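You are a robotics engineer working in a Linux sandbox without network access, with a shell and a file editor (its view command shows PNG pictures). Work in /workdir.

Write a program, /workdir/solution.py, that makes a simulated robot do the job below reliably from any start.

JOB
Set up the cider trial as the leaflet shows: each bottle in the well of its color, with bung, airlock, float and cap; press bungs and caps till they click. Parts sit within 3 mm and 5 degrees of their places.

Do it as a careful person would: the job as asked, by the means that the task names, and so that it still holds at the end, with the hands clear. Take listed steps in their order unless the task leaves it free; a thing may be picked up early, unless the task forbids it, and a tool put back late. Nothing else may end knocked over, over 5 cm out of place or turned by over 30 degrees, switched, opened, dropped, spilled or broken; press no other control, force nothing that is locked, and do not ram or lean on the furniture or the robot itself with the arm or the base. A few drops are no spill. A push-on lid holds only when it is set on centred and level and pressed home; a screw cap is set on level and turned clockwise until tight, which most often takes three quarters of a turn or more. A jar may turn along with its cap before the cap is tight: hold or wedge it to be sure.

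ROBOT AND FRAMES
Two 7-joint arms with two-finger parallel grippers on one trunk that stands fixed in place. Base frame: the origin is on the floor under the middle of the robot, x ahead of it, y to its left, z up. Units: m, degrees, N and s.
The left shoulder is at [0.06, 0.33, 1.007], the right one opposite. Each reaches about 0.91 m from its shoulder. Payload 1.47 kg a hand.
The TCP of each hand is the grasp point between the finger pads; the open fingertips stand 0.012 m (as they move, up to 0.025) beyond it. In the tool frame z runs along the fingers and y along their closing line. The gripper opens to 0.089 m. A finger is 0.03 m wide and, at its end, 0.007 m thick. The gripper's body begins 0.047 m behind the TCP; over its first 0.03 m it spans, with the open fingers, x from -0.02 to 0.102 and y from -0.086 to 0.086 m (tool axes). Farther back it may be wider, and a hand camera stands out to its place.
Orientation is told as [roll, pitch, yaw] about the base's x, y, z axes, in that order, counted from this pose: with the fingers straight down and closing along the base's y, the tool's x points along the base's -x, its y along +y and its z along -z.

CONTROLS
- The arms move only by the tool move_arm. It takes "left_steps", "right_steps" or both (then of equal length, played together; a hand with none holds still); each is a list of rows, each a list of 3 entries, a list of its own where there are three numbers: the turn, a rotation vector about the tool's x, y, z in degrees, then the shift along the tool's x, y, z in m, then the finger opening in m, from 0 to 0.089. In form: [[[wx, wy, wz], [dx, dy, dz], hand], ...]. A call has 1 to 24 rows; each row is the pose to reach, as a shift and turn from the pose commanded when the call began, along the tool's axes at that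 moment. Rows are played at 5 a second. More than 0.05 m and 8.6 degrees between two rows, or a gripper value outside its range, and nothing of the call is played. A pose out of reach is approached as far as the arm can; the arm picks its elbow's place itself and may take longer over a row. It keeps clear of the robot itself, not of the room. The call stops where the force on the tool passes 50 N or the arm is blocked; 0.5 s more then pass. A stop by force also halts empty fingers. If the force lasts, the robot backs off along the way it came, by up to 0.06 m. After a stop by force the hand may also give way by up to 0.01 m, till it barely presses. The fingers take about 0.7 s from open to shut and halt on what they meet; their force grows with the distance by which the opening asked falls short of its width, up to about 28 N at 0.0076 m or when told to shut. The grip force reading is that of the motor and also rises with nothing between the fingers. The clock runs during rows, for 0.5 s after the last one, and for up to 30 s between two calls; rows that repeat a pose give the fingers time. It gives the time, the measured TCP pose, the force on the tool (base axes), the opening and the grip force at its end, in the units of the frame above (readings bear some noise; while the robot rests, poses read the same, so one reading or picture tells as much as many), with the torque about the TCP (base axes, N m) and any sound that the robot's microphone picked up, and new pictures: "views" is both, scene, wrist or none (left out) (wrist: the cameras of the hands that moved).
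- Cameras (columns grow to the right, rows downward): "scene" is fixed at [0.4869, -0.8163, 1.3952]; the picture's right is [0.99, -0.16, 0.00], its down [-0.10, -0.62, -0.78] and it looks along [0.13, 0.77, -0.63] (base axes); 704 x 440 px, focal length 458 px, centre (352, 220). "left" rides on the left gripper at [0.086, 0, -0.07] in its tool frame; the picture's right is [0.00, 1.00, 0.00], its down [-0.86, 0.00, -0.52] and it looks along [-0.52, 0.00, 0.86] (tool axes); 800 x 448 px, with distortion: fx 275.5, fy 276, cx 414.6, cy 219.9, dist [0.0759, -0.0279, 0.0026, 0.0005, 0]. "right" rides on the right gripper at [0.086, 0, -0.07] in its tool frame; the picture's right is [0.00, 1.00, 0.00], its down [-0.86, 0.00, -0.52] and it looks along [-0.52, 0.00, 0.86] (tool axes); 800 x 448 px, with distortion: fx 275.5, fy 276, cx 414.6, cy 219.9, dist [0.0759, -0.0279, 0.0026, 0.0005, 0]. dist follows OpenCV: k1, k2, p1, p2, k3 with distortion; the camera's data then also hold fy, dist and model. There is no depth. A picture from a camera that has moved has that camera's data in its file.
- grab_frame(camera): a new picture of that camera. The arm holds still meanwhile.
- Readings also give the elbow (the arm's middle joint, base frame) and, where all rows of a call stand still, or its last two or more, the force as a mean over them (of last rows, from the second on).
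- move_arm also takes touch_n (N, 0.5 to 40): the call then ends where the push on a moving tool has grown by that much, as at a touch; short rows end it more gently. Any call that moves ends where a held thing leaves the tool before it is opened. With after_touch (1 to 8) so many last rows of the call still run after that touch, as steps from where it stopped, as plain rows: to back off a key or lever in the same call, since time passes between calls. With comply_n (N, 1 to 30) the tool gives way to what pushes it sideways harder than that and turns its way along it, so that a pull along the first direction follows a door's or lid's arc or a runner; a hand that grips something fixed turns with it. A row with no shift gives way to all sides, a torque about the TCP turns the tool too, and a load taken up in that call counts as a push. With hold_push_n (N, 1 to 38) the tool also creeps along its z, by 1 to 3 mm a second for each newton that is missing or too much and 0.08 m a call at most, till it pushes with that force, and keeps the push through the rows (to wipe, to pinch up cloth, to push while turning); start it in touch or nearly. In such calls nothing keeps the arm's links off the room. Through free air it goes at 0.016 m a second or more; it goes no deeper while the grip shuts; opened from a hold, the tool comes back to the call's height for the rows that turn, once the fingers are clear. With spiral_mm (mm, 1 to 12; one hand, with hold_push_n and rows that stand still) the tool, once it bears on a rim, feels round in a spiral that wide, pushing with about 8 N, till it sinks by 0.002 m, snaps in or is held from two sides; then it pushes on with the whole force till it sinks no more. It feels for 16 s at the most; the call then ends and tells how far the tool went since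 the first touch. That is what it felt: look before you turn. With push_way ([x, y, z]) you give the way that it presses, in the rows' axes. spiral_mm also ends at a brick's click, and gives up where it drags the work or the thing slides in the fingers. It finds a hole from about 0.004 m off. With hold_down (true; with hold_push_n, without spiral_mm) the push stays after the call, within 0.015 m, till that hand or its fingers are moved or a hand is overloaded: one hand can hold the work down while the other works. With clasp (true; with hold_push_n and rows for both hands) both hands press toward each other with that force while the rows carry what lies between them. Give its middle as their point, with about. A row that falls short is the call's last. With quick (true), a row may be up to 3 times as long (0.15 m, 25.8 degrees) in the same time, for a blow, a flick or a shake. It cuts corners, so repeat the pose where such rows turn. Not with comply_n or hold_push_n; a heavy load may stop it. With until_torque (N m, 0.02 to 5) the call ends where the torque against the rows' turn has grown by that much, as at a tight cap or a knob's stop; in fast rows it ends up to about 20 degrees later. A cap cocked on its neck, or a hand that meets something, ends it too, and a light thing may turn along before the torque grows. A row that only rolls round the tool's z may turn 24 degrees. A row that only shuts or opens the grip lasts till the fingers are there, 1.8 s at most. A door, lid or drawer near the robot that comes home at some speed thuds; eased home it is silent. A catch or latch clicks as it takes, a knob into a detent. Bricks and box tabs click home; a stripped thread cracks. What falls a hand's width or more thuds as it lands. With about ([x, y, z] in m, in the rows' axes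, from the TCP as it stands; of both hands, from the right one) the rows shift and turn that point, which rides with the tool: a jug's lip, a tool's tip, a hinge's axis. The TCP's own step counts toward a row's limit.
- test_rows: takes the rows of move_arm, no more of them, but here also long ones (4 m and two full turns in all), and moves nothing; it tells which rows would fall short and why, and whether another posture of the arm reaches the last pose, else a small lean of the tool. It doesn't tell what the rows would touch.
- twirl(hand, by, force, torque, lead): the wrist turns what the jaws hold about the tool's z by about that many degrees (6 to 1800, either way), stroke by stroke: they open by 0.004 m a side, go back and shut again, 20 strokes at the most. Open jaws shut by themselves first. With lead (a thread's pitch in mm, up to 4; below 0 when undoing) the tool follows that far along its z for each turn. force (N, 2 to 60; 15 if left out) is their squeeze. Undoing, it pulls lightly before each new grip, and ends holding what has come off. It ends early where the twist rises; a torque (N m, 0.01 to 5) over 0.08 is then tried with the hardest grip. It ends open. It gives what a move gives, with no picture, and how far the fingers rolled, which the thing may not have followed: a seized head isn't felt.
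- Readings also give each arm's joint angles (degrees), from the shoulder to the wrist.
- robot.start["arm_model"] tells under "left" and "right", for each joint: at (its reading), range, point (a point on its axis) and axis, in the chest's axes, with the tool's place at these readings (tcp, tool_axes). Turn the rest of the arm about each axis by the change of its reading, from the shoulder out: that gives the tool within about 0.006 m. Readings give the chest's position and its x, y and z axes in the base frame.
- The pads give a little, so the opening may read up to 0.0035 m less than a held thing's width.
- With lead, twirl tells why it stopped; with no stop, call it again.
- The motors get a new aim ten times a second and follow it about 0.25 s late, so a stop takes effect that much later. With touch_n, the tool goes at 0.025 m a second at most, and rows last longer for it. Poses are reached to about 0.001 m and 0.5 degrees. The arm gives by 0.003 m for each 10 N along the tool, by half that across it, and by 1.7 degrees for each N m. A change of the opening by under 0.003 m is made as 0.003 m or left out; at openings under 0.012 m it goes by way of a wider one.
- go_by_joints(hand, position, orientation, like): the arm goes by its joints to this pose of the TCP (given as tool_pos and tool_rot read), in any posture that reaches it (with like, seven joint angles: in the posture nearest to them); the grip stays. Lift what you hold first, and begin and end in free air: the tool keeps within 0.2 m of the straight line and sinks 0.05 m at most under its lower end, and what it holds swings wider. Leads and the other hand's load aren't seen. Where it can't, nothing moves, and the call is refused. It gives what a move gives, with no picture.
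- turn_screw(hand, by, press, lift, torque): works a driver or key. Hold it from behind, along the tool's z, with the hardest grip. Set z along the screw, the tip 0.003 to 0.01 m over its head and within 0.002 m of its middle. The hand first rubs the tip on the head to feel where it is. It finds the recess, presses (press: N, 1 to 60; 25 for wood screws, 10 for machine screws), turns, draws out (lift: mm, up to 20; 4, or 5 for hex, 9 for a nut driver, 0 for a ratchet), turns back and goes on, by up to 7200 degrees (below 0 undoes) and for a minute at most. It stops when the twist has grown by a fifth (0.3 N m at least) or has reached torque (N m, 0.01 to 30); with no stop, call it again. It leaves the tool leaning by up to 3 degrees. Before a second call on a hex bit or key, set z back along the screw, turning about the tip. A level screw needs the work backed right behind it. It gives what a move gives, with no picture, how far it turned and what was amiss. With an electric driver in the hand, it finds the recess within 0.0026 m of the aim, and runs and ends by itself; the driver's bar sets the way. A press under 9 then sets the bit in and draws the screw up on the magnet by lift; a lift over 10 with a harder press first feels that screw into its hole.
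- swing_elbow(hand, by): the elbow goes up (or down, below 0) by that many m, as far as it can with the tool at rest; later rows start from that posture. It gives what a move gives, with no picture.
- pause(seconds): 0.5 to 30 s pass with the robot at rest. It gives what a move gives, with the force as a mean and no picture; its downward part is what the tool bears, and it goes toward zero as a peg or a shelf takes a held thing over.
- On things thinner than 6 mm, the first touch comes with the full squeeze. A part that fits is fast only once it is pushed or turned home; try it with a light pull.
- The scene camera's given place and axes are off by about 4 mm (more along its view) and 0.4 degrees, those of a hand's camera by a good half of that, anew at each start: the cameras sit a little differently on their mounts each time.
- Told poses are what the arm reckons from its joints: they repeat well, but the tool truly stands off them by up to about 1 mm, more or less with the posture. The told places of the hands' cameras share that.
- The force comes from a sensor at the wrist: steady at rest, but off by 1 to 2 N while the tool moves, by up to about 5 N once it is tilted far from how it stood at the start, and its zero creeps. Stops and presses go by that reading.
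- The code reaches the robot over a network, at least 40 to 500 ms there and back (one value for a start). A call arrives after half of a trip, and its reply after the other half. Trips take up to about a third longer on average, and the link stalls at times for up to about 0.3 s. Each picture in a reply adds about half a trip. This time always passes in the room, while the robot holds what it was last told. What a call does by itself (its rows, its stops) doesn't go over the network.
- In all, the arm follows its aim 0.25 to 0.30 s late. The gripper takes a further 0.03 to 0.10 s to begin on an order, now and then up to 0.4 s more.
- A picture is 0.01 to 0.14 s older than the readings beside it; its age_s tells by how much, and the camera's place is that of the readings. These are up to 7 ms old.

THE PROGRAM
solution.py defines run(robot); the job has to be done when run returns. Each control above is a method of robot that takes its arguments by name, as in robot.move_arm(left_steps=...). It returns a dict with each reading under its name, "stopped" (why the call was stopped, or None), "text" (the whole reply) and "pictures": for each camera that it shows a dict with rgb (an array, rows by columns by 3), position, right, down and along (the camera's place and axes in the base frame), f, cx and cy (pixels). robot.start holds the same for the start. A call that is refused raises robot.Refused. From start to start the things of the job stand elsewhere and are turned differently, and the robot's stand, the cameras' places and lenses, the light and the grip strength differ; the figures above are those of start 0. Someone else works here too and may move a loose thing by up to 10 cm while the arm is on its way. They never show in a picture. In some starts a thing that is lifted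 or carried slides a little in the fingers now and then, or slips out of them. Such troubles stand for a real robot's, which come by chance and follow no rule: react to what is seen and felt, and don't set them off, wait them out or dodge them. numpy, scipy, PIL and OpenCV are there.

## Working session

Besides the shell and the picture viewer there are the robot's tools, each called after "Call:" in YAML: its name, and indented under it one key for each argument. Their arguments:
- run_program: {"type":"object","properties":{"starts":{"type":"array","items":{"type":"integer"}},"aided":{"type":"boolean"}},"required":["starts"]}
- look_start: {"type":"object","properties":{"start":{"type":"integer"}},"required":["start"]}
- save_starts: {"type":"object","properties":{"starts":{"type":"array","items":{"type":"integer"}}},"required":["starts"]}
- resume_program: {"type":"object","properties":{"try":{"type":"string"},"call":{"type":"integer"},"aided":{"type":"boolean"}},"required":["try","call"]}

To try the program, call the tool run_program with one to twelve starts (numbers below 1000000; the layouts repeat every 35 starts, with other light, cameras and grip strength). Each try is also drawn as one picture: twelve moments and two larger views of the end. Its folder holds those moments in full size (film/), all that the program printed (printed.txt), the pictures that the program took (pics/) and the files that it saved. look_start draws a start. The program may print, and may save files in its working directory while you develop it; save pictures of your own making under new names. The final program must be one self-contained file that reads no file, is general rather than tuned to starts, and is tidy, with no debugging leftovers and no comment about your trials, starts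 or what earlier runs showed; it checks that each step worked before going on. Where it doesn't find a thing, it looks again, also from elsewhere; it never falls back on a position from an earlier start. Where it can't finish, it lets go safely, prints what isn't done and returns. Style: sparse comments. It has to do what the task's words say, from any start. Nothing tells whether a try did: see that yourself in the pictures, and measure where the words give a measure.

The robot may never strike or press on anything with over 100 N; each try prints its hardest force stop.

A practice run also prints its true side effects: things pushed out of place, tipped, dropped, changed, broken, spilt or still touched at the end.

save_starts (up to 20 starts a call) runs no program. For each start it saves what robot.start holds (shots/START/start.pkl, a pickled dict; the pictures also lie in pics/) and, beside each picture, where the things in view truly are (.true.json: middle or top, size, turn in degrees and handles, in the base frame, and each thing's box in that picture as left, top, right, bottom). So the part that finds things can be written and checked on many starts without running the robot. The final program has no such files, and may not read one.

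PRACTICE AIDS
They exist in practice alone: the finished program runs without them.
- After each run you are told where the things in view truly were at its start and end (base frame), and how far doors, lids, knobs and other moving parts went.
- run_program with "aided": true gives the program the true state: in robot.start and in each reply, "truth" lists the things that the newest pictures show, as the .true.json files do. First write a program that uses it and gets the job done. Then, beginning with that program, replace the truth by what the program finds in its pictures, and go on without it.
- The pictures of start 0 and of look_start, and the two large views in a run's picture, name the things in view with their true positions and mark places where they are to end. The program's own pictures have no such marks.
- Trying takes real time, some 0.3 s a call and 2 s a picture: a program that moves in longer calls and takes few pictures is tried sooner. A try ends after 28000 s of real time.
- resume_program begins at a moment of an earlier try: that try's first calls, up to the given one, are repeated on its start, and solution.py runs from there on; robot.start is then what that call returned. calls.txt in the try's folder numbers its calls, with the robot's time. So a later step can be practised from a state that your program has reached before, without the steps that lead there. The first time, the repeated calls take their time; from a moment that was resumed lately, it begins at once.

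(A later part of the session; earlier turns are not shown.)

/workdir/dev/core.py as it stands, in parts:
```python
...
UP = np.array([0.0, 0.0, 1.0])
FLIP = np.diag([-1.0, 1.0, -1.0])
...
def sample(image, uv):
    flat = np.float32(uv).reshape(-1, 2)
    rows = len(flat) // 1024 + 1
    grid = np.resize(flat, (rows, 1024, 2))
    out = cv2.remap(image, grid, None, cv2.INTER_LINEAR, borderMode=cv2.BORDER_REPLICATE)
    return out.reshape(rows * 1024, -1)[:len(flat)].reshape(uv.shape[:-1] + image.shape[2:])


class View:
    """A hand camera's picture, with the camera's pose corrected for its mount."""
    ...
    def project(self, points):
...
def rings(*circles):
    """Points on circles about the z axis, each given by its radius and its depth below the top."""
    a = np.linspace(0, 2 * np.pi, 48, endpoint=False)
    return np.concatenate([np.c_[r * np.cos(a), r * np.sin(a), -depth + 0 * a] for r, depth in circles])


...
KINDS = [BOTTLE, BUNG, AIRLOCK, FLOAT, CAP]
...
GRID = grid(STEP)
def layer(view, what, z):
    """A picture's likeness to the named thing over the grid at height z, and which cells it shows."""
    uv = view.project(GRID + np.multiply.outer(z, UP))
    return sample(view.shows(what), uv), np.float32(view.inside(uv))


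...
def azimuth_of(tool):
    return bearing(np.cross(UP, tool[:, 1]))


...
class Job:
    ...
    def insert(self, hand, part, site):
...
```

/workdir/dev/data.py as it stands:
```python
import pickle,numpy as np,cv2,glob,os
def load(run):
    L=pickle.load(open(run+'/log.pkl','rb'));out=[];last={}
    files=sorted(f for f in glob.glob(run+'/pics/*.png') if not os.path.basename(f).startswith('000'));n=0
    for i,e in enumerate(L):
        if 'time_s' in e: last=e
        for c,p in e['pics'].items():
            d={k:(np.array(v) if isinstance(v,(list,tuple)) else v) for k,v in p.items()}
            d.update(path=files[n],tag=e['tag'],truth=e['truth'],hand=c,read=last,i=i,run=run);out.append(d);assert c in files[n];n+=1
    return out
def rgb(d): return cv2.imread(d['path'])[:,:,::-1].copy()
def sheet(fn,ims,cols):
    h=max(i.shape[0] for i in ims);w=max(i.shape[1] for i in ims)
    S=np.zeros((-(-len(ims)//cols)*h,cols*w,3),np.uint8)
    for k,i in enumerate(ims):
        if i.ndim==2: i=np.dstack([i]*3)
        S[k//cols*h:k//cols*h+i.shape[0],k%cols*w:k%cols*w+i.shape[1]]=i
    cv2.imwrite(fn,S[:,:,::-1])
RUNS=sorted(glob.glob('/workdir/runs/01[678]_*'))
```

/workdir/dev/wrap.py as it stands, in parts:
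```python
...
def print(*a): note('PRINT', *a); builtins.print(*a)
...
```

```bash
        part = carried(held, np.zeros(3), tool)
        return spot - part.middle * [1, 1, 0] - min(part.bottom(), fingers_lowest(tool, part.kind.width) - 0.002) * UP

    def plan(self, part, site):
        """(hand, grasp, None) to mount the part now, or (hand, grasp, (spot, tool)) to set it down better first."""
        near, around = self.ground(0.003, [part]), self.ground(0.003, [part] + site.parts)
        direct = self.direct_plan(part, site, near, around)
        if direct:
            return direct[1], direct[2], None
        options, spots_free = [], self.free_spots(part)
        for hand in self.hands:
            for cost, grasp in self.grasps(hand, part, near)[:12]:
                held = grasp.held(part)
                for spot, off, tilt in itertools.product(spots_free, range(-105, 106, 35), {grasp.tilt, -30}):
                    tool = aim(hand.radial(spot) + off, tilt)
                    rise = (tool @ held.axis)[2]
                    if tilt == grasp.tilt or (part.axis[2] < -0.8 and abs(rise) < 0.2):
                        tcp = self.setting(held, spot, tool)
                        if hand.reaches(tcp, tool, 0.08):
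                            total = cost + abs(off) / 120 + 2 * apart(spot, part.middle) + 0.5 * (tilt == grasp.tilt)
                            options.append((total, hand, grasp, held, spot, tool, tcp))
        fallback, outcomes = None, {}
        for _, hand, grasp, held, spot, tool, tcp in sorted(options, key=lambda option: option[0]):
            if overlap(near, hand_points(grasp.gap), tcp, tool) < 0:
                rest = resting(part.kind, spot, tool @ held.axis, self.table)
                key = (*spot, *rest.axis.round(1))
                if key not in outcomes:
                    outcomes[key] = self.direct_plan(rest, site, near, around)
                if outcomes[key]:
                    return hand, grasp, (spot, tool)
                if not fallback and apart(spot, part.middle) > 0.05:
                    fallback = hand, grasp, (spot, tool)
        if not fallback:
            raise Trouble("no hand can get at it")
        return fallback

    # Handling

    def refine(self, part, views, allowed):
        """Measures a part anew; it has to be about where it was."""
        upright = part.axis[2] > 0.995
        sights, swing = (part.kind.close, 0.001) if upright else (part.kind.fallen, 0.03 if standing(part) else 0.1)
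        pose, quality = measure(part, views[-1:], sights, 0.012, 0.001, swing)
        if quality < 0.5:
            raise Trouble("it is not where it was")
        moved = apart(pose.middle, part.middle) > allowed
        self.replace(part, pose if moved else measure(pose, views, sights, 0, 0.003, swing)[0])
        return not moved

    def pick(self, hand, part, grasp):
        """Takes the part. False if it turned out to stand a little elsewhere."""
        views = [self.overlook(hand, np.r_[part.middle[:2], part.points()[:, 2].max()])]
        if not self.refine(part, views, 0.009):
            return False
        grasp = Grasp(part, grasp.azimuth, grasp.tilt)
        above = part.points()[:, 2].max() + 0.01 - grasp.tcp[2] - fingers_lowest(grasp.tool, grasp.width)
        hand.gap = grasp.gap
        self.travel(hand, grasp.tcp + above * UP, grasp.tool)
        for rest in (above, 0):
            views.append(hand.look())
            if not self.refine(part, views, 0.004):
                return False
            grasp = Grasp(part, grasp.azimuth, grasp.tilt)
            goal = hand.tcp + grasp.tcp - views[-1].tcp
            if rest and not hand.follow([(goal + above * UP, grasp.tool), (goal, grasp.tool)], 0.006, touch_n=8):
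                self.failed.append(grasp.azimuth)
                raise Trouble("a finger met something")
        grasp.tcp, grasp.tool = views[-1].tcp, views[-1].tool
        hand.set_gap(0.0)
        hand.width = float(hand.read("finger_gap"))
        if not -(0.01 if part.kind is BUNG else 0.004) < hand.width - grasp.width < 0.004:
            self.failed.append(grasp.azimuth)
            hand.let_go(grasp.gap)
            raise Trouble("the fingers did not close on it")
        hand.load = grasp.held(part)
        self.loose.remove(part)
        return True

    def put_down(self, hand, part, spot, tool):
        tcp = self.setting(hand.load, spot, tool)
        self.travel(hand, tcp + 0.02 * UP, tool)
        hand.go(tcp - 0.008 * UP, 0.003, touch_n=4)
        self.replace(part, resting(part.kind, spot, tool @ hand.load.axis, self.table))
        self.release(hand, part)

    def release(self, hand, part):
        hand.let_go(min(max(hand.width, part.kind.width) + 0.022, OPEN))
        self.loose.append(part)
        hand.shift((part.points()[:, 2].max() + 0.012 - hand.tcp[2] - fingers_lowest(hand.tool, hand.gap)) * UP, 0.01)

    def sight_seat(self, hand, site, view):
        """Measures the opening that the held part is to enter."""
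        for search in (0.006, 0.02):
            if site.parts:
                base = site.base()
                pose, quality = measure(base, [view], base.kind.close, search, 0.0005)
                if quality > 0.5:
                    return self.replace(base, pose)
            else:
                block, quality = fit_block([view], self.block, search, [0.003, 0.003, 0.0005, 0.01])
                if quality > 0.45:
                    return self.move_block(block)
        raise Trouble("its seat is not where it was")

    def sight_load(self, hand, view):
        """Measures how the part sits in the fingers now."""
        before = carried(hand.load, view.tcp, view.tool)
        now, quality = measure_held(before, view)
        if quality > 0.6:
            axis = now.axis if angle(now.axis, before.axis) > 2.5 else before.axis
            hand.load = Part(now.kind, (now.top - view.tcp) @ view.tool, unit(axis @ view.tool * [1, 0, 1]))

    def insert(self, hand, part, site):
        kind = part.kind
        azimuth = self.delivery(hand, hand.load, site, self.ground(0.003, site.parts))
        if azimuth is None:
            azimuth = hand.radial(site.mouth)
        depth = {FLOAT: 0.019, BUNG: 0.019}.get(kind, kind.sink + 0.003)
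        for nudge in ((0, 0), (0, 0), (0.002, 0), (-0.002, 0), (0, 0.002), (0, -0.002)):
            for _ in range(3):
                tilt = hold_tilt(hand.load, np.eye(3))
                tool, back = aim(azimuth, tilt), 0.055 + 0.002 * max(tilt - 45, 0)
                self.travel(hand, site.seat() + (kind.height + 0.02) * UP - back * heading(azimuth) - tool @ hand.load.top, tool)
                view = hand.look()
                self.sight_load(hand, view)
                if abs(hold_tilt(hand.load, np.eye(3)) - tilt) < 2:
                    break
            self.sight_seat(hand, site, view)
            bottom = carried(hand.load, view.tcp, view.tool).top - kind.height * view.tool @ hand.load.axis
            way = site.seat() + np.r_[nudge, 0] - bottom
            entry = hand.tcp + way
            hand.glide([(entry + 0.018 * UP, hand.tool), (entry + 0.005 * UP, hand.tool)], 0.012)
            hand.heard = ""
            hand.go(entry - depth * UP - 0.002 * (kind is BUNG) * heading(azimuth), 0.002, touch_n=11 if kind is BUNG else 5)
            sunk = (view.tcp + way - hand.measured()[0])[2]
            if sunk > {BUNG: 0.006, CAP: 0.003}.get(kind, 0.014):
                self.replace(part, Part(kind, site.seat() + (kind.height - kind.sink) * UP))
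                return self.release(hand, part)
            hand.go(entry + 0.015 * UP, 0.008)
        raise Trouble("it does not go in")

    def seated(self, hand, part, site):
        """Looks whether the part stands in its seat; a bung or cap may still want pressing."""
        kind = part.kind
        home = Part(kind, site.seat() + (kind.height - kind.sink) * UP)
        views = [self.overlook(hand, home.top + side * np.cross(UP, heading(hand.radial(home.top))), 0.15)
                 for side in (-0.025, 0.025)]
        if kind is FLOAT:
            pose, quality = measure(home, views, [((0.5, 0.5, 0.5), [rings((0.0131, 0))], 0)], 0.003, 0.004)
        else:
            pose, quality = measure(home, views, kind.close, 0.006, 0.004)
        good = quality > 0.5 and apart(pose.top, home.top) < 0.004 and -0.006 < (pose.top - home.top)[2] < (0.011 if kind is BUNG else 0.006)
        if good:
            self.replace(part, pose if kind in (BUNG, CAP) else Part(kind, np.r_[pose.top[:2], home.top[2]]))
        return good

    def press(self, hand, part, site):
        """Presses a bung or cap home with the shut fingertips. True once it has clicked."""
        azimuth = hand.radial(part.top)
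        for tilt in (30, 35, 40, 45):
            tool = aim(azimuth, tilt)
            tcp = part.top - tool @ [-0.015, 0, fingertip(0.0)]
            if hand.reaches(tcp, tool, 0.05):
                break
        hand.gap = 0.0
        self.travel(hand, tcp + 0.025 * UP, tool)
        hand.shift(tcp + 0.003 * UP - hand.measured()[0])
        free, clicked, extra = hand.read("contact_force"), "snap" in hand.heard, part.kind is BUNG
        for step in range(14):
            force = hand.read("contact_force") - free
            if clicked and force[2] > 8 and (not extra or force[2] > 24):
                break
            extra = extra and not (clicked and force[2] > 8)
            shift = force * [0.0002, 0.0003, 0] - 0.004 * UP - 0.0006 * (step > 0) * heading(azimuth)
            moving = hand.go(hand.tcp + shift, 0.0021, rest=1)
            clicked = "snap" in hand.heard
            if not moving:
                break
        if not clicked:
            way = unit(-UP - 0.2 * heading(azimuth)) @ hand.tool
            hand.play([(hand.tcp, hand.tool)] * 12, hold_push_n=38, push_way=way.tolist())
        hand.go(tcp + 0.015 * UP, 0.01)
        return "snap" in hand.heard

    def recover(self, hand, part):
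        """Leaves the hand empty and clear after trouble."""
        if part not in self.loose:
            self.replace(part, Part(part.kind, hand.tcp))
        if hand.load:
            spot = min(self.free_spots(part), key=lambda spot: apart(spot, hand.tcp) + apart(spot, hand.shoulder))
            self.put_down(hand, part, spot, aim(hand.radial(spot), hold_tilt(hand.load, np.eye(3))))
        else:
            hand.gap = max(hand.gap, part.kind.width + 0.022)
            hand.go(hand.tcp + 0.05 * UP)

    def mount(self, part, site):
        """Sets one part into a site, whatever happens to it on the way."""
        lost, self.failed = False, []
        for _ in range(12):
            if lost:
                self.search(part)
                lost = False
            hand, grasp, stop = self.plan(part, site)
            try:
                if not self.pick(hand, part, grasp):
                    continue
                if stop:
                    self.put_down(hand, part, *stop)
                    continue
                self.insert(hand, part, site)
                if not self.seated(hand, part, site):
                    raise Trouble("it is not seated")
                if part.kind in (BUNG, CAP):
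                    if not any(self.press(hand, part, site) for _ in range(2)):
                        raise Trouble("it does not click")
                    self.replace(part, Part(part.kind, np.r_[part.top[:2], site.seat()[2] + part.kind.height - part.kind.sink]))
                self.loose.remove(part)
                return site.parts.append(part)
            except Trouble as trouble:
                print(f"The {part.kind.name}: {trouble}.")
                self.recover(hand, part)
                lost = True
        raise Trouble("too many attempts failed")

    def choose(self, kind, site):
        parts = [part for part in self.loose if part.kind is kind]
        if not parts:
            part = Part(kind, site.mouth)
            self.search(part)
            return part
        if kind is BOTTLE:
            sites = [site] + [other for other in self.sites if other is not site and not other.parts]
            return max(itertools.permutations(parts), key=lambda order: sum(
                unit(part.colour) @ unit(other.colour) for part, other in zip(order, sites)))[0]

        def cost(part):
            plan = self.direct_plan(part, site, self.ground(0.003, [part]), self.ground(0.003, [part] + site.parts))
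            return (plan[0] if plan else 10) + part.top[0]

        return min(parts, key=cost)

    def work(self):
        self.survey()
        for level, kind in enumerate(KINDS):
            supply = np.mean([part.top for part in self.loose if part.kind is kind] or [self.block[:3]], axis=0)
            for site in sorted(self.sites, key=lambda site: -apart(site.mouth, supply)):
                if len(site.parts) == level:
                    try:
                        self.mount(self.choose(kind, site), site)
                    except Trouble as trouble:
                        print(f"Not done: a {kind.name} and what goes on top of it, as {trouble}.")


def run(robot):
    job = Job(robot)
    try:
        job.work()
    except Trouble as trouble:
        print(f"Not done: {trouble}.")
    if job.active:
        job.park(job.active)
E
cat > wrap.py <<'E'


# ---- dev harness
import pickle, builtins, time, traceback
np.set_printoptions(suppress=True, precision=4, linewidth=220)
OUT = open('out.txt', 'w'); LOG = []; STATE = {'tag': '', 't': 0, 'truth': None}
def note(*a): builtins.print('%6.1f' % STATE['t'], *a, file=OUT, flush=True)
def print(*a): note('PRINT', *a); builtins.print(*a)
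class Spy:
    def __init__(s, r): s.r = r; s.start = r.start; s.Refused = r.Refused
    def __getattr__(s, k):
        f = getattr(s.r, k)
        def g(**kw):
            r = f(**kw)
            e = {a: b for a, b in r.items() if a not in ('pictures', 'text')}; e['call'] = k; e['tag'] = STATE['tag']
            e['pics'] = {c: {a: b for a, b in p.items() if a != 'rgb'} for c, p in r['pictures'].items()}
            e.setdefault('truth', None); STATE['t'] = r.get('time_s', STATE['t']); STATE['truth'] = e['truth'] or STATE['truth']
            if r.get('heard'): note('   heard', r['heard'])
            if r.get('stopped'): note('   stopped', r['stopped'][:90])
            LOG.append(e); return r
        return g
def brief(x):
    if isinstance(x, Part): return '%s%s%s' % (x.kind.name, x.top.round(4), '' if x.axis[2] > .9999 else x.axis.round(2))
    if isinstance(x, Hand): return x.name
    if isinstance(x, Grasp): return 'G(%.0f,%.0f,w%.0f)' % (x.azimuth, x.tilt, x.width * 1000)
    if isinstance(x, (tuple, list)): return '(' + ' '.join(brief(y) for y in x) + ')'
    if isinstance(x, np.ndarray): return str(x.round(3)) if x.ndim == 1 else 'R(%.0f,%.0f)' % (azimuth_of(x), np.degrees(np.arctan2(x[2, 0], -x[2, 2]))) if x.shape == (3, 3) else ''
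    if isinstance(x, float): return '%.3f' % x
    if isinstance(x, Site): return 'site%s' % x.mouth[:2].round(3)
    if isinstance(x, (View, Job)): return ''
    return x.name if isinstance(x, Kind) else str(x)
DEPTH = [0]
def traced(name, f, tagged=True):
    def g(*a, **k):
        old = STATE['tag']
        if tagged: STATE['tag'] = name + ' ' + ' '.join(x.kind.name for x in a if isinstance(x, Part)); note(' ' * DEPTH[0] + '>' + name, '#%d' % len(LOG), *map(brief, a))
        DEPTH[0] += 1; t0 = time.process_time()
        try:
            r = f(*a, **k)
            if r is not None and (tagged or not old.startswith(('survey', 'search', 'examine')) or name == 'identify'): note(' ' * DEPTH[0] + '=' + name, brief(r), *(['cpu %.0fs' % (time.process_time() - t0)] if time.process_time() - t0 > 3 else []))
            return r
        finally: STATE['tag'] = old; DEPTH[0] -= 1
    return g
for n in ('survey', 'mount', 'search', 'examine', 'plan', 'pick', 'put_down', 'insert', 'seated', 'press', 'recover'): setattr(Job, n, traced(n, getattr(Job, n)))
for n in ('measure', 'measure_held', 'identify'): globals()[n] = traced(n, globals()[n], False)
_release = Job.release
def release(s, hand, part):
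    note('    release at', hand.measured()[0], 'F', hand.read('contact_force'), 'part z %.4f' % carried(hand.load, *hand.measured()).top[2]); return _release(s, hand, part)
Job.release = release
#HOOKS
def run(robot, _run=run):
    global JOB
    try: _run(Spy(robot))
    except Exception: note(traceback.format_exc()); raise
    finally:
        pickle.dump(LOG, open('log.pkl', 'wb'))
_adjust = Hand.adjust
def adjust(s, *a):
    r = _adjust(s, *a); STATE.setdefault('cal', {})[s.name] = (s.mount, s.gains); pickle.dump(STATE['cal'], open('cal.pkl', 'wb')); return r
Hand.adjust = adjust
E
cat > build.sh <<'E'
#!/bin/bash
# build.sh [dev [hook.py]] -> /workdir/solution.py
cd /workdir/dev
cat v2.py v3.py m2.py > core.py
if [ "$1" = dev ]; then cat core.py wrap.py $2 > ../solution.py; else cp core.py ../solution.py; fi
python -m pyflakes ../solution.py 2>/dev/null; python -c "import ast;ast.parse(open('/workdir/solution.py').read())"
E
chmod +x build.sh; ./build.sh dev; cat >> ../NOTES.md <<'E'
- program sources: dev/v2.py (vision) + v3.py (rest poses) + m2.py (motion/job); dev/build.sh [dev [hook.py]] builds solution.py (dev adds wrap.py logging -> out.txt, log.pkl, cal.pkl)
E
```

```text
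(no output)
```

Call:
run_program:
  starts: [3,22]
  aided: true

```text
start 3: the program ran to its end; ended at 1151 s after 571 calls; force stops 0; side effects: none; picture: runs/021_start3/film.png
truly, at the start (base frame, m): soapstone block middle [0.742, -0.037, 0.757], turned -95.0 degrees; red label bottle middle [0.681, 0.352, 0.815], turned -83.0 degrees; airlock middle [0.596, -0.28, 0.789], turned -96.0 degrees; airlock float middle [0.589, -0.345, 0.769], turned -96.0 degrees; yellow label bottle middle [0.77, 0.364, 0.815], turned -83.0 degrees; airlock middle [0.686, -0.29, 0.789], turned -96.0 degrees; airlock float middle [0.678, -0.355, 0.769], turned -96.0 degrees; green label bottle middle [0.592, 0.34, 0.815], turned -83.0 degrees; airlock middle [0.775, -0.3, 0.789], turned -96.0 degrees; airlock float middle [0.768, -0.365, 0.769], turned -96.0 degrees; rubber bung middle [0.604, 0.246, 0.762], turned -83.0 degrees; dust cap middle [0.582, -0.41, 0.754], turned -96.0 degrees; rubber bung middle [0.694, 0.258, 0.762], turned -83.0 degrees; dust cap middle [0.671, -0.42, 0.754], turned -96.0 degrees; rubber bung middle [0.783, 0.27, 0.762], turned -83.0 degrees; dust cap middle [0.76, -0.43, 0.754], turned -96.0 degrees
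truly, at the end (base frame, m): soapstone block middle [0.742, -0.037, 0.757], turned -95.0 degrees; red label bottle middle [0.749, 0.048, 0.816], turned -107.0 degrees; airlock middle [0.75, 0.048, 0.911], turned -70.0 degrees; airlock float middle [0.749, 0.049, 0.92], turned -68.0 degrees; yellow label bottle middle [0.741, -0.038, 0.816], turned -112.0 degrees; airlock middle [0.741, -0.037, 0.911], turned -77.0 degrees; airlock float middle [0.741, -0.037, 0.92], turned -73.0 degrees; green label bottle middle [0.734, -0.123, 0.816], turned -117.0 degrees; airlock middle [0.734, -0.122, 0.912], turned -83.0 degrees; airlock float middle [0.733, -0.121, 0.92], turned -79.0 degrees; rubber bung middle [0.734, -0.123, 0.882], turned -109.0 degrees; dust cap middle [0.582, -0.41, 0.754], turned -96.0 degrees; rubber bung middle [0.741, -0.038, 0.882], turned -103.0 degrees; dust cap middle [0.671, -0.42, 0.754], turned -96.0 degrees; rubber bung middle [0.749, 0.048, 0.882], turned -99.0 degrees; dust cap middle [0.76, -0.43, 0.754], turned -96.0 degrees
The bung: it is not where it was.
The float: it is not seated.
Not done: a float and what goes on top of it, as no hand can get at it.
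The float: it is not seated.
Not done: a float and what goes on top of it, as it was not found.
The float: it is not seated.
Not done: a float and what goes on top of it, as no hand can get at it.

start 22: the program ran to its end; ended at 1909 s after 847 calls; force stops 0; side effects: wash tub was pushed out of place; picture: runs/021_start22/film.png
truly, at the start (base frame, m): soapstone block middle [0.815, -0.072, 0.757], turned -79.0 degrees; red label bottle middle [0.705, 0.337, 0.815], turned -100.0 degrees; airlock middle [0.589, -0.281, 0.789], turned -90.0 degrees; airlock float middle [0.589, -0.346, 0.769], turned -90.0 degrees; yellow label bottle middle [0.793, 0.322, 0.815], turned -100.0 degrees; airlock middle [0.679, -0.281, 0.789], turned -90.0 degrees; airlock float middle [0.679, -0.346, 0.769], turned -90.0 degrees; green label bottle middle [0.616, 0.352, 0.815], turned -100.0 degrees; airlock middle [0.769, -0.282, 0.789], turned -90.0 degrees; airlock float middle [0.769, -0.347, 0.769], turned -90.0 degrees; rubber bung middle [0.6, 0.259, 0.762], turned -100.0 degrees; dust cap middle [0.589, -0.412, 0.754], turned -90.0 degrees; rubber bung middle [0.689, 0.244, 0.762], turned -100.0 degrees; dust cap middle [0.679, -0.412, 0.754], turned -90.0 degrees; rubber bung middle [0.777, 0.229, 0.762], turned -100.0 degrees; dust cap middle [0.769, -0.413, 0.754], turned -90.0 degrees
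truly, at the end (base frame, m): soapstone block middle [0.815, -0.072, 0.757], turned -79.0 degrees; red label bottle middle [0.799, 0.012, 0.816], turned -124.0 degrees; airlock middle [0.799, 0.012, 0.911], turned -64.0 degrees; airlock float middle [0.798, 0.013, 0.92], turned -63.0 degrees; yellow label bottle middle [0.815, -0.071, 0.816], turned -148.0 degrees; airlock middle [0.814, -0.071, 0.912], turned -75.0 degrees; airlock float middle [0.814, -0.072, 0.92], turned -65.0 degrees; green label bottle middle [0.833, -0.155, 0.816], turned -152.0 degrees; airlock middle [0.769, -0.282, 0.789], turned -90.0 degrees; airlock float middle [0.588, 0.087, 0.753], turned -115.0 degrees; rubber bung middle [0.6, 0.259, 0.762], turned -100.0 degrees; dust cap middle [0.589, -0.412, 0.754], turned -90.0 degrees; rubber bung middle [0.815, -0.071, 0.882], turned -121.0 degrees; dust cap middle [0.679, -0.412, 0.754], turned -90.0 degrees; rubber bung middle [0.799, 0.012, 0.882], turned -114.0 degrees; dust cap middle [0.769, -0.413, 0.754], turned -90.0 degrees
The bottle: it does not go in.
The bottle: the arm did not get through.
The bung: the arm did not get through.
The bung: the arm did not get through.
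Not done: a bung and what goes on top of it, as the arm did not get through.
The float: it is not seated.
The float: it does not go in.
The float: it does not go in.
The float: it does not go in.
The float: it does not go in.
The float: it does not go in.
The float: it does not go in.
The float: it slipped out of the fingers.
Not done: a float and what goes on top of it, as too many attempts failed.
The float: it is not seated.
Not done: a float and what goes on top of it, as no hand can get at it.
```

```bash
cd /workdir; grep -v "=measure " runs/021_start22/out.txt | cut -c1-170 | sed -n 1,110p
```

```text
   0.0 >survey #0 
  37.3 >mount #16  bottle[0.614  0.3567 0.8849] site[ 0.832 -0.154]
  37.3  >plan #16  bottle[0.614  0.3567 0.8849] site[ 0.832 -0.154]
  37.3   =plan (left G(3,30,w34) ([0.57  0.156 0.74 ] R(-19,30)))
  37.3  >pick #16  left bottle[0.614  0.3567 0.8849] G(3,30,w34)
  53.9   =pick True
  53.9  >put_down #23  left bottle[0.616  0.3526 0.8838] [0.57  0.156 0.74 ] R(-19,30)
  64.1    stopped stopped in row 9 (left hand): the force on the tool changed by as much as was asked; the c
  64.1     release at [0.5688 0.156  0.8832] F [ 0.  -0.5 -2.5] part z 0.8764
  68.0  >plan #28  bottle[0.57   0.156  0.8755] site[ 0.832 -0.154]
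  68.0   =plan (right G(44,30,w34) None)
  68.0  >pick #28  right bottle[0.57   0.156  0.8755] G(44,30,w34)
  91.3   =pick True
  91.3  >insert #37  right bottle[0.568  0.1562 0.8749] site[ 0.832 -0.154]
 103.7    =measure_held (bottle[ 0.7778 -0.1669  0.9291][-0.02 -0.    1.  ] 0.897)
 109.4    stopped stopped in row 9 (right hand): the force on the tool changed by as much as was asked; the 
 113.9    =measure_held (bottle[ 0.7777 -0.1662  0.9292][-0.02 -0.    1.  ] 0.913)
 119.7    stopped stopped in row 9 (right hand): the force on the tool changed by as much as was asked; the 
 124.3    =measure_held (bottle[ 0.7776 -0.1663  0.929 ] 0.905)
 130.0    stopped stopped in row 9 (right hand): the force on the tool changed by as much as was asked; the 
 134.5    =measure_held (bottle[ 0.7773 -0.1659  0.9299] 0.881)
 140.2    stopped stopped in row 9 (right hand): the force on the tool changed by as much as was asked; the 
 144.7    =measure_held (bottle[ 0.7778 -0.1655  0.93  ] 0.879)
 150.3    stopped stopped in row 8 (right hand): the force on the tool changed by as much as was asked; the 
 154.9    =measure_held (bottle[ 0.7772 -0.1652  0.9295][-0.03 -0.01  1.  ] 0.911)
 160.7    stopped stopped in row 9 (right hand): the force on the tool changed by as much as was asked; the 
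 162.6 PRINT The bottle: it does not go in.
 162.6  >recover #69  right bottle[0.568  0.1562 0.8749]
 162.6   >put_down #69  right bottle[ 0.8297 -0.157   0.9332] [ 0.684 -0.159  0.74 ] R(15,30)
 170.2    stopped stopped in row 10 (right hand): the force on the tool changed by as much as was asked; the
 170.2     release at [ 0.6824 -0.1597  0.8821] F [-0.2  0.2 -3.2] part z 0.8735
 174.1  >search #73  bottle[ 0.684  -0.159   0.8755]
 180.0    =identify (bottle[0.8454 0.1835 0.779 ][ 0.99 -0.16 -0.01] 0.465)
 180.0    =identify (bottle[0.5562 0.2471 0.7839][-0.92  0.38  0.07] 0.384)
 180.0    =identify (bottle[0.7015 0.2199 0.8838][ 0.03 -0.08  1.  ] 0.362)
 180.0    =identify (bottle[ 0.5828 -0.2493  0.7698][1.   0.08 0.02] 0.355)
 180.0    =identify (bottle[ 0.4874 -0.0867  0.7654][-0.59  0.81 -0.05] 0.254)
 180.0    =identify (bottle[0.5183 0.2087 0.7674][-0.01  1.   -0.04] 0.259)
 180.0    =identify (bottle[ 0.8157 -0.0812  0.7681][1.   0.03 0.01] 0.320)
 180.0   >examine #77  bottle[0.8454 0.1835 0.779 ][ 0.99 -0.16 -0.01]
 202.5     =identify (bottle[0.7826 0.2044 0.8824][-0.02  0.01  1.  ] 0.219)
 202.5    =examine (bottle[0.7826 0.2044 0.8824][-0.02  0.01  1.  ] 0.219)
 215.9    =identify (bottle[0.5554 0.2268 0.7834][-0.99  0.11  0.04] 0.382)
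 215.9    =identify (bottle[0.7657 0.2139 0.7741][ 1.    0.01 -0.04] 0.368)
 215.9    =identify (bottle[ 0.685  -0.1588  0.875 ] 0.741)
 215.9    =identify (bottle[ 0.6827 -0.1612  0.7287][ 0.   -0.01 -1.  ] 0.554)
 215.9    =identify (bottle[ 0.5836 -0.2491  0.7708][1.   0.09 0.01] 0.292)
 215.9    =identify (bottle[0.4296 0.0021 0.7751][-0.99 -0.08  0.07] 0.211)
 215.9   >examine #89  bottle[ 0.685  -0.1588  0.875 ]
 227.9     =identify (bottle[ 0.6843 -0.1594  0.8745] 0.735)
 227.9    =examine (bottle[ 0.6843 -0.1594  0.8745] 0.735)
 227.9  >plan #95  bottle[ 0.6843 -0.1594  0.8745] site[ 0.831 -0.153]
 227.9   =plan (right G(15,30,w34) None)
 227.9  >pick #95  right bottle[ 0.6843 -0.1594  0.8745] G(15,30,w34)
 238.8   =pick True
 238.8  >insert #102  right bottle[ 0.6841 -0.1595  0.8746] site[ 0.831 -0.153]
 242.4    =measure_held (bottle[ 0.7766 -0.1659  0.9279][-0.02 -0.01  1.  ] 0.901)
 250.5     release at [ 0.8298 -0.1536  0.89  ] F [-0.8  0.2 -2. ] part z 0.8822
 254.2  >seated #108  right bottle[ 0.8311 -0.1534  0.8836] site[ 0.831 -0.153]
 258.4   =seated True
 258.4 >mount #112  bottle[0.792  0.3235 0.8868] site[ 0.814 -0.07 ]
 258.4  >plan #112  bottle[0.792  0.3235 0.8868] site[ 0.814 -0.07 ]
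 258.4   =plan (left G(-1,45,w34) None)
 258.4  >pick #112  left bottle[0.792  0.3235 0.8868] G(-1,45,w34)
 279.5   =pick True
 279.5  >insert #121  left bottle[0.7931 0.3226 0.8851] site[ 0.814 -0.07 ]
 290.6 PRINT The bottle: the arm did not get through.
 290.6  >recover #123  left bottle[0.7931 0.3226 0.8851]
 290.6   >put_down #123  left bottle[ 0.7569 -0.0433  0.9339] [0.588 0.015 0.74 ] R(-31,45)
 298.6    stopped stopped in row 9 (left hand): the force on the tool changed by as much as was asked; the c
 298.6     release at [0.5834 0.0175 0.8795] F [-0.9 -0.5 -2. ] part z 0.8774
 302.3  >search #127  bottle[0.588  0.015  0.8755]
 308.2    =identify (bottle[0.6898 0.2044 0.7736][-1.   -0.01 -0.01] 0.302)
 308.2    =identify (bottle[0.6294 0.2124 0.7907][-0.98 -0.04  0.19] 0.354)
 308.2    =identify (bottle[ 0.5567 -0.018   0.7725][ 0.89 -0.46  0.01] 0.341)
 308.2    =identify (bottle[0.5617 0.1234 0.7767][1.   0.02 0.06] 0.367)
 308.2    =identify (bottle[0.6971 0.3127 0.8777][-0.01 -0.08  1.  ] 0.474)
 308.2    =identify (bottle[ 0.495  -0.0146  0.7697][-0.04  1.   -0.01] 0.264)
 308.2    =identify (bottle[0.4396 0.2636 0.769 ][-1.   -0.07 -0.02] 0.490)
 308.2    =identify (bottle[0.5892 0.0147 0.8752] 0.810)
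 308.2   >examine #131  bottle[0.5892 0.0147 0.8752]
 320.9     =identify (bottle[0.5891 0.0145 0.8756] 0.772)
 320.9    =examine (bottle[0.5891 0.0145 0.8756] 0.772)
 320.9  >plan #137  bottle[0.5891 0.0145 0.8756] site[ 0.814 -0.07 ]
 320.9   =plan (right G(33,30,w34) None)
 320.9  >pick #137  right bottle[0.5891 0.0145 0.8756] G(33,30,w34)
 346.6   =pick True
 346.6  >insert #147  right bottle[0.5874 0.0148 0.8749] site[ 0.814 -0.07 ]
 354.1    =measure_held (bottle[ 0.7613 -0.0885  0.926 ][-0.01 -0.01  1.  ] 0.936)
 362.1     release at [ 0.8136 -0.0707  0.8951] F [-0.5  0.4 -0.1] part z 0.8828
 366.1  >seated #154  right bottle[ 0.8142 -0.07    0.8834] site[ 0.814 -0.07 ]
 370.3   =seated True
 370.3 >mount #158  bottle[0.7039 0.3383 0.882 ] site[0.797 0.013]
 370.3  >plan #158  bottle[0.7039 0.3383 0.882 ] site[0.797 0.013]
 370.3   =plan (left G(1,30,w34) None)
 370.3  >pick #158  left bottle[0.7039 0.3383 0.882 ] G(1,30,w34)
 390.8   =pick True
 390.8  >insert #167  left bottle[0.7046 0.3376 0.8838] site[0.797 0.013]
 400.5    =measure_held (bottle[0.7458 0.0348 0.9275] 0.874)
 408.5    stopped stopped in row 20 (left hand): the force on the tool changed by as much as was asked; the 
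 408.5     release at [0.7977 0.0121 0.8924] F [-0.2 -0.3 -1.4] part z 0.8843
 412.3  >seated #174  left bottle[0.7991 0.0122 0.8834] site[0.799 0.012]
 416.5   =seated True
 416.5 >mount #178  bung[0.5986 0.2594 0.7761] site[ 0.833 -0.154]
 416.5  >plan #178  bung[0.5986 0.2594 0.7761] site[ 0.833 -0.154]
 416.5   =plan (right G(48,30,w36) None)
 416.5  >pick #178  right bung[0.5986 0.2594 0.7761] G(48,30,w36)
 436.8 PRINT The bung: the arm did not get through.
 436.8  >recover #182  right bung[0.5986 0.2594 0.7761]
 438.8  >search #183  bung[0.5986 0.2594 0.7761]
```

View /workdir/runs/021_start22/film.png

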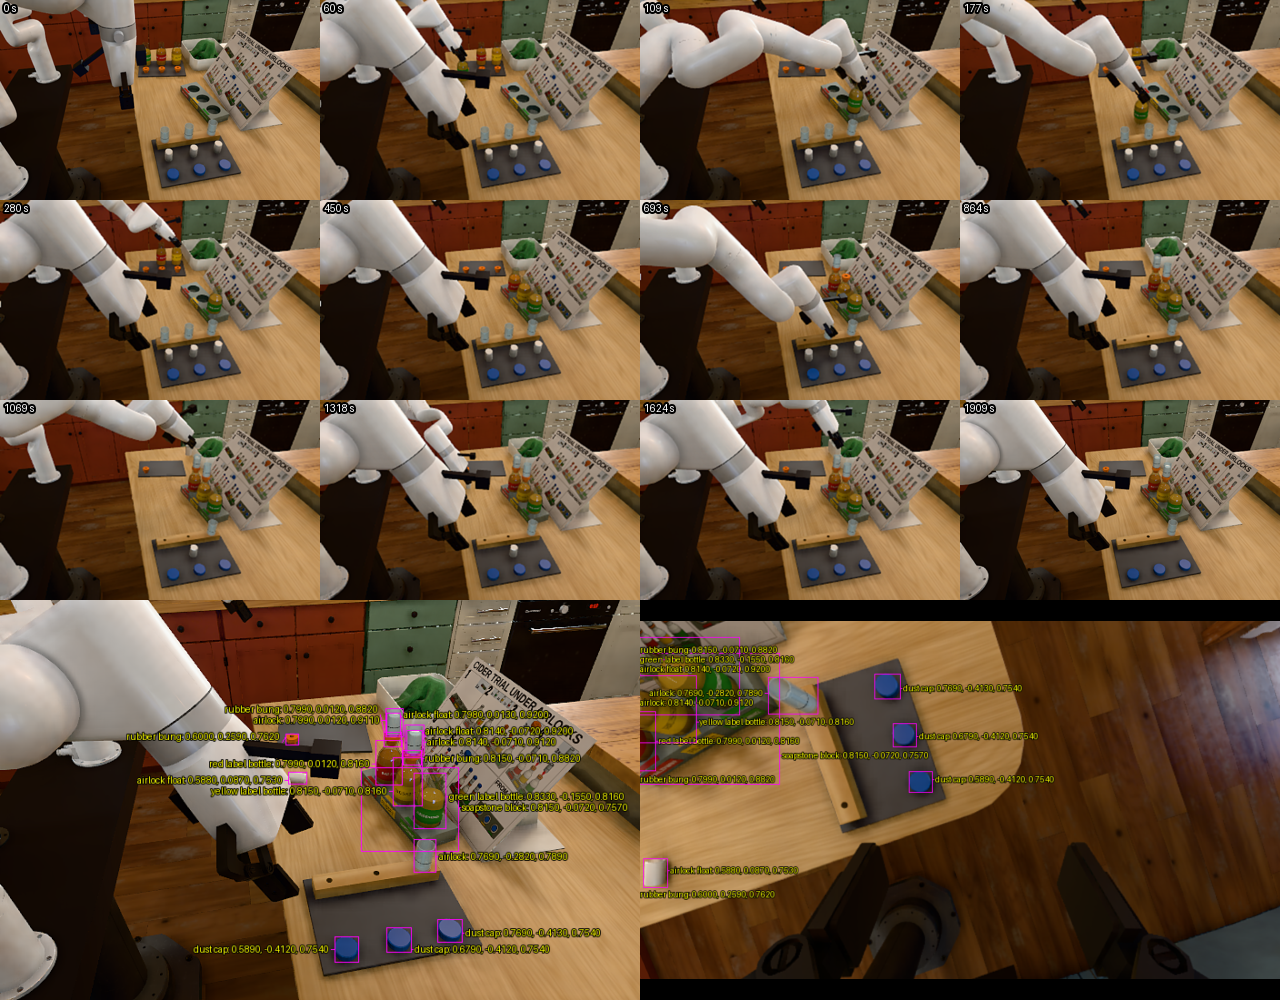

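```bash
cd /workdir/dev; cat > lg.py <<'E'
import pickle,sys,numpy as np,glob
from core import *
np.set_printoptions(suppress=True,precision=4,linewidth=220)
def L(run): return pickle.load(open(glob.glob('/workdir/runs/'+run)[0]+'/log.pkl','rb'))
NAME={'bottle':'bottle','bung':'rubber bung','airlock':'airlock','float':'airlock float','cap':'dust cap','block':'block'}
def show(run,a,b,h,kind=None):
    G=L(run);sh=np.array([.06,.33 if h=='left' else -.33,1.007])
    for i in range(a,b):
        e=G[i]
        if 'time_s' not in e: continue
        p=np.array(e[h+'_tool_pos']);R=Rotation.from_euler('xyz',e[h+'_tool_rot'],degrees=True).as_matrix()@FLIP
        x,y,z=(p-sh)@R-[0,0,.247];s=''
        if kind and e['truth']:
            T=[t for t in e['truth'] if t['name'].endswith(NAME[kind])]
            if T: t=min(T,key=lambda t:np.linalg.norm(p-t['centre']));s='%s %d'%(t['centre'],t['tilt'])
        print(i,e['time_s'],p,'az%.0f t%.0f'%(azimuth_of(R),np.degrees(np.arctan2(R[2,0],-R[2,2]))),'sl%.0f'%(1000*(.6488-np.hypot(z,np.hypot(x,y)-.076))),'F',np.round(e[h+'_contact_force'],1),'g',e[h+'_finger_gap'],np.int32(e[h+'_joint angles']),s,(e['stopped'] or '')[10:50],[k for k in e if 'short' in k or 'reach' in k] or '')
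if __name__=='__main__': show(sys.argv[1],int(sys.argv[2]),int(sys.argv[3]),*sys.argv[4:])
E
python lg.py 021_start22 37 48 right bottle; echo; python lg.py 021_start22 119 123 left; echo; python lg.py 021_start22 178 183 right; python lg.py 021_start22 181 182 left; sed -n '123,124p;182,183p' ../runs/021_start22/calls.txt | cut -c1-400; grep -A12 ">insert #37" ../runs/021_start22/out.txt | cut -c1-120
```

```text
37 97.0 [ 0.6739 -0.0099  0.8931] az28 t30 sl142 F [-0.6  0.6 -4.7] g 0.0339 [ 15  31  12 100 -15  20  10] [0.677, -0.009, 0.819] 0  
38 102.7 [ 0.7762 -0.1674  0.9375] az13 t30 sl93 F [-0.7  0.4 -4.4] g 0.0339 [  5  35   9  85 -10  30   6] [0.779, -0.168, 0.863] 0  
39 103.7 [ 0.7762 -0.1673  0.9375] az13 t30 sl93 F [-0.8  0.3 -4.5] g 0.0339 [  5  35   9  85 -10  30   6] [0.779, -0.168, 0.863] 0  
41 106.9 [ 0.8302 -0.1537  0.9229] az13 t30 sl41 F [-0.7  0.3 -4.3] g 0.0339 [  7  49   9  63 -10  37   5] [0.833, -0.154, 0.849] 0  
42 109.4 [ 0.83   -0.1538  0.9138] az13 t30 sl42 F [-0.8  0.3 -4.7] g 0.0339 [  7  49   8  64 -10  36   5] [0.833, -0.154, 0.839] 0  row 9 (right hand): the force on the to 
43 111.2 [ 0.8297 -0.1536  0.9326] az13 t30 sl40 F [-1.   0.3 -4.5] g 0.0339 [ 7 48  9 63 -9 38  4] [0.832, -0.154, 0.858] 0  
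44 113.9 [ 0.7761 -0.1663  0.9377] az13 t30 sl93 F [-0.6  0.4 -4.5] g 0.0339 [ 5 35  9 85 -9 30  5] [0.779, -0.167, 0.863] 0  
46 117.1 [ 0.8295 -0.1539  0.9232] az13 t30 sl43 F [-1.   0.4 -4. ] g 0.0339 [  7  48   8  64 -10  36   5] [0.833, -0.154, 0.849] 0  
47 119.7 [ 0.83   -0.1533  0.9144] az13 t30 sl43 F [-0.5  0.3 -4.5] g 0.0339 [  7  49   8  65 -10  35   5] [0.832, -0.154, 0.84] 1  row 9 (right hand): the force on the to 

120 279.5 [0.7873 0.3224 0.8873] az-1 t45 sl150 F [-0.4 -1.4  0.4] g 0.0336 [  0  35   0 102   5  -3  -5]   
121 285.2 [0.7715 0.127  0.9257] az-16 t45 sl136 F [-0.5 -0.6 -4.3] g 0.0336 [16 33  0 98  2  2 -2]   
122 290.6 [ 0.7569 -0.0433  0.9339] az-29 t45 sl86 F [-0.7 -0.7 -4. ] g 0.0336 [27 42  0 82  0  9  0]   

178 423.1 [ 0.5018 -0.4815  1.0586] az-19 t30 sl288 F [-0.4  0.5 -0.8] g 0.0885 [ -5 -23 -12 135  -7  37   5]   
179 425.7 [ 0.5018 -0.4814  1.0586] az-19 t30 sl288 F [-0.5  0.3 -0.9] g 0.0885 [ -5 -23 -12 135  -7  37   5]   
180 431.5 [ 0.5405 -0.0837  0.9401] az18 t30 sl279 F [-0.3  0.1 -0.7] g 0.0885 [ 12   0  14 133 -13  17  20]   
181 436.8 [0.5709 0.2302 0.8466] az48 t30 sl79 F [-0.4  0.3 -0.8] g 0.0885 [ 32  49  19  79 -27  25  16]   
182 438.8 [0.5707 0.2309 0.8959] az48 t30 sl76 F [-0.2  0.4 -0.8] g 0.0885 [ 31  45  21  78 -25  30  14]   
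181 436.8 [0.4996 0.4792 1.0605] az19 t30 sl291 F [ 0.2 -0.7  0.1] g 0.0888 [ 10 -26 -25 135 -20  39  15]   
123 290.6 s move_arm
124 295.9 s move_arm
182 436.8 s move_arm
183 438.8 s move_arm
  91.3  >insert #37  right bottle[0.568  0.1562 0.8749] site[ 0.832 -0.154]
 103.7    =measure_held (bottle[ 0.7778 -0.1669  0.9291][-0.02 -0.    1.  ] 0.897)
 109.4    stopped stopped in row 9 (right hand): the force on the tool changed by as much as was asked; the 
 113.9    =measure_held (bottle[ 0.7777 -0.1662  0.9292][-0.02 -0.    1.  ] 0.913)
 119.7    stopped stopped in row 9 (right hand): the force on the tool changed by as much as was asked; the 
 124.3    =measure_held (bottle[ 0.7776 -0.1663  0.929 ] 0.905)
 130.0    stopped stopped in row 9 (right hand): the force on the tool changed by as much as was asked; the 
 134.5    =measure_held (bottle[ 0.7773 -0.1659  0.9299] 0.881)
 140.2    stopped stopped in row 9 (right hand): the force on the tool changed by as much as was asked; the 
 144.7    =measure_held (bottle[ 0.7778 -0.1655  0.93  ] 0.879)
 150.3    stopped stopped in row 8 (right hand): the force on the tool changed by as much as was asked; the 
 154.9    =measure_held (bottle[ 0.7772 -0.1652  0.9295][-0.03 -0.01  1.  ] 0.911)
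 160.7    stopped stopped in row 9 (right hand): the force on the tool changed by as much as was asked; the 
```

```bash
cd /workdir; grep -B1 -A3 ">seated.*float" runs/021_start3/out.txt runs/021_start22/out.txt | cut -c1-150 | head -30; grep -E "PRINT|>search|=examine" runs/021_start3/out.txt | cut -c1-150 | head -20
```

```text
runs/021_start3/out.txt- 526.5     release at [0.7481 0.0474 0.9878] F [-0.3 -0.3  0.2] part z 0.9732
runs/021_start3/out.txt: 529.3  >seated #273  right float[0.7497 0.0491 0.9406] site[0.749 0.048]
runs/021_start3/out.txt- 532.8    =measure (float[0.7506 0.0485 0.9413] 0.376)
runs/021_start3/out.txt- 532.8   =seated False
runs/021_start3/out.txt- 532.8 PRINT The float: it is not seated.
--
runs/021_start3/out.txt- 659.5     release at [ 0.7402 -0.0369  0.989 ] F [-0.2 -0.3  0.1] part z 0.9739
runs/021_start3/out.txt: 662.4  >seated #336  right float[ 0.7413 -0.036   0.9406] site[ 0.741 -0.037]
runs/021_start3/out.txt- 665.9    =measure (float[ 0.7408 -0.0379  0.9416] 0.454)
runs/021_start3/out.txt- 665.9   =seated False
runs/021_start3/out.txt- 665.9 PRINT The float: it is not seated.
--
runs/021_start3/out.txt-1003.2     release at [ 0.7328 -0.1214  0.9895] F [-0.2 -0.5  0.2] part z 0.9731
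runs/021_start3/out.txt:1006.1  >seated #499  right float[ 0.7343 -0.1211  0.9404] site[ 0.733 -0.121]
runs/021_start3/out.txt-1009.7    =measure (float[ 0.7317 -0.1243  0.9459] 0.466)
runs/021_start3/out.txt-1009.7   =seated False
runs/021_start3/out.txt-1009.7 PRINT The float: it is not seated.
--
runs/021_start22/out.txt- 753.2     release at [0.7939 0.0109 0.9885] F [-0.5  1.2 -1.5] part z 0.9732
runs/021_start22/out.txt: 756.4  >seated #324  right float[0.7987 0.0127 0.9406] site[0.799 0.012]
runs/021_start22/out.txt- 760.8    =measure (float[0.7955 0.0097 0.9443] 0.368)
runs/021_start22/out.txt- 760.8   =seated False
runs/021_start22/out.txt- 760.8 PRINT The float: it is not seated.
--
runs/021_start22/out.txt-1836.7     release at [ 0.8113 -0.0711  0.9896] F [ 0.3  2.  -0.7] part z 0.9733
runs/021_start22/out.txt:1840.0  >seated #818  right float[ 0.8132 -0.0707  0.9407] site[ 0.816 -0.071]
runs/021_start22/out.txt-1844.2    =measure (float[ 0.8145 -0.0724  0.9348] 0.483)
runs/021_start22/out.txt-1844.2   =seated False
runs/021_start22/out.txt-1844.2 PRINT The float: it is not seated.
 174.1 PRINT The bung: it is not where it was.
 176.2  >search #79  bung[0.6047 0.2471 0.778 ]
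 205.0    =examine (bung[0.6321 0.32   0.7754][0.05 0.   1.  ] 1.000)
 532.8 PRINT The float: it is not seated.
 534.9  >search #278  float[0.7497 0.0491 0.9406]
 562.3    =examine (float[0.9639 0.1249 0.7506][ 0.02  1.   -0.  ] 0.368)
 585.3    =examine (float[ 0.6456 -0.3847  0.7687][-0.99 -0.11  0.07] 0.326)
 613.3    =examine (float[0.8848 0.4093 0.7582][0.57 0.82 0.1 ] 0.325)
 626.0    =examine (float[0.937  0.1263 0.7475][ 0.01  1.   -0.06] 0.666)
 626.0 PRINT Not done: a float and what goes on top of it, as no hand can get at it.
 665.9 PRINT The float: it is not seated.
 668.0  >search #341  float[ 0.7413 -0.036   0.9406]
 681.9    =examine (float[0.953  0.1245 0.7574][-0.48  0.88  0.01] 0.503)
 704.5    =examine (float[0.8946 0.3889 0.7522][0.05 1.   0.  ] 0.310)
 730.7    =examine (float[ 0.5469 -0.4006  0.7653][ 0.15  0.98 -0.13] 0.510)
 749.2    =examine (float[0.764  0.0569 0.9548][0.87 0.5  0.01] 0.429)
 772.9    =examine (float[1.0045 0.119  0.7548][1.   0.02 0.02] 0.367)
 787.5    =examine (float[0.9128 0.3889 0.7838][-0.04  0.06  1.  ] 0.339)
 812.3    =examine (float[ 0.9566 -0.1691  0.7563][-1.   -0.   -0.04] 0.357)
 835.8    =examine (float[0.9936 0.2383 0.7516][ 1.   -0.04 -0.02] 0.291)
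```

```bash
cd /workdir/dev; cat > ev2.py <<'E'
import pickle,glob,os,numpy as np,cv2
from core import *
from data import load,rgb,sheet
np.set_printoptions(suppress=True,precision=3,linewidth=220)
def runs(p): return sorted(glob.glob('/workdir/runs/'+p))
_C={}
def view(d):
    r=d['run']
    if r not in _C: _C[r]=pickle.load(open(r+'/cal.pkl','rb')) if os.path.exists(r+'/cal.pkl') else {h:pickle.load(open('/workdir/dev/cal.pkl','rb'))[r,h] for h in('left','right')}
    c=d['hand'];e=d['read'];p=dict(d);p['rgb']=rgb(d)
    return View(p,np.array(e[c+'_tool_pos']),Rotation.from_euler('xyz',e[c+'_tool_rot'],degrees=True).as_matrix()@FLIP,e[c+'_finger_gap'],*_C[r][c])
def top(o): return np.array([*o['centre'][:2],o['foot_top_z'][1]])
NAME={'bottle':'bottle','bung':'rubber bung','airlock':'airlock','float':'airlock float','cap':'dust cap','block':'block'}
KD={k.name:k for k in KINDS}
def things(d,kind): return [t for t in d['truth'] if t['name'].endswith(NAME[kind])]
def closest(d,kind,p): return min(things(d,kind),key=lambda t:np.linalg.norm(np.array(t['centre'])[:len(p)]-p))
def crop(v,p,w=50,s=4,marks=()):
    u=v.project(p).round().astype(int);im=cv2.getRectSubPix(np.clip(v.lens['rgb']*1.,0,255).astype(np.uint8),(2*w+1,2*w+1),(float(u[0]),float(u[1])))
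    im=cv2.resize(im,None,fx=s,fy=s,interpolation=cv2.INTER_CUBIC)
    for P in marks:
        for q in (v.project(P)-u+w+.5)*s-.5: cv2.circle(im,(int(round(q[0])),int(round(q[1]))),1,(255,0,255),-1)
    return im
E
cat > t9.py <<'E'
from ev2 import *
ims=[]
for r in runs('021*'):
    for d in [d for d in load(r) if d['tag']=='seated float'][:4]:
        v=view(d);p=top(closest(d,'float',v.eye));ims.append(crop(v,p,40,3,[p+rings((.0131,0))[::2]]))
A=np.vstack([np.hstack(ims[:4]),np.hstack(ims[4:])])
O=[]
for r in runs('021*'):
    V=[view(d) for d in load(r) if d['tag'].startswith('survey')]
    bare=np.max([np.prod(layer(v,'wood',.74),axis=0) for v in V],axis=0)
    O.append(np.hstack([np.clip(sample(V[4].rgb,V[4].project(GRID+.74*UP)),0,255),np.dstack([bare*255]*3)])[::-1,::-1].astype(np.uint8))
sheet('/workdir/pics/a.png',[A,np.vstack(O)],1)
E
python t9.py; python - <<'E'
import sys;sys.path.insert(0,'/workdir/dev')
from lg import *
G=L('021_start22')
for i,e in enumerate(G):
    if 'time_s' in e:
        for h in('left','right'):
            if e[h+'_tool_pos'][0]>.8 and e[h+'_tool_pos'][1]>.15 and e[h+'_tool_pos'][2]<.9: print(i,e['tag'],e[h+'_tool_pos'],e[h+'_contact_force'])
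E
```

```text
335 examine float [0.8514, 0.2519, 0.8249] [0.1, -0.9, 0.3]
336 examine float [0.8513, 0.2523, 0.8249] [0.0, -1.0, 0.3]
338 examine float [0.8819, 0.3246, 0.8256] [-2.5, -2.3, 2.6]
340 examine float [0.8671, 0.1746, 0.8249] [-0.2, -0.8, 0.6]
356 examine float [0.8234, 0.5814, 0.8223] [0.1, -0.8, 0.3]
357 examine float [0.8234, 0.5814, 0.8223] [0.2, -0.9, 0.3]
359 examine float [0.8041, 0.6533, 0.8223] [0.4, -0.9, 0.3]
361 examine float [0.8506, 0.5122, 0.8226] [0.1, -0.7, 0.2]
380 examine float [0.8859, 0.5181, 0.8199] [-0.7, -0.4, 0.8]
382 examine float [0.9064, 0.3533, 0.8202] [-1.4, 0.0, 1.9]
388 examine float [0.8684, 0.4647, 0.8263] [0.1, -0.9, 0.0]
390 examine float [0.8785, 0.3025, 0.8268] [0.1, -0.9, 0.1]
398 examine float [0.8024, 0.1595, 0.8216] [-0.1, -0.6, 0.2]
400 examine float [0.9014, 0.2192, 0.8164] [-0.9, -0.9, 0.6]
406 examine float [0.8665, 0.4745, 0.8264] [-0.1, -0.7, 0.2]
408 examine float [0.8662, 0.5509, 0.8231] [-0.1, -1.1, 0.5]
410 examine float [0.8921, 0.4032, 0.823] [-0.2, -0.8, 0.3]
841 examine float [0.8845, 0.217, 0.8236] [-0.8, -0.8, 0.4]
```

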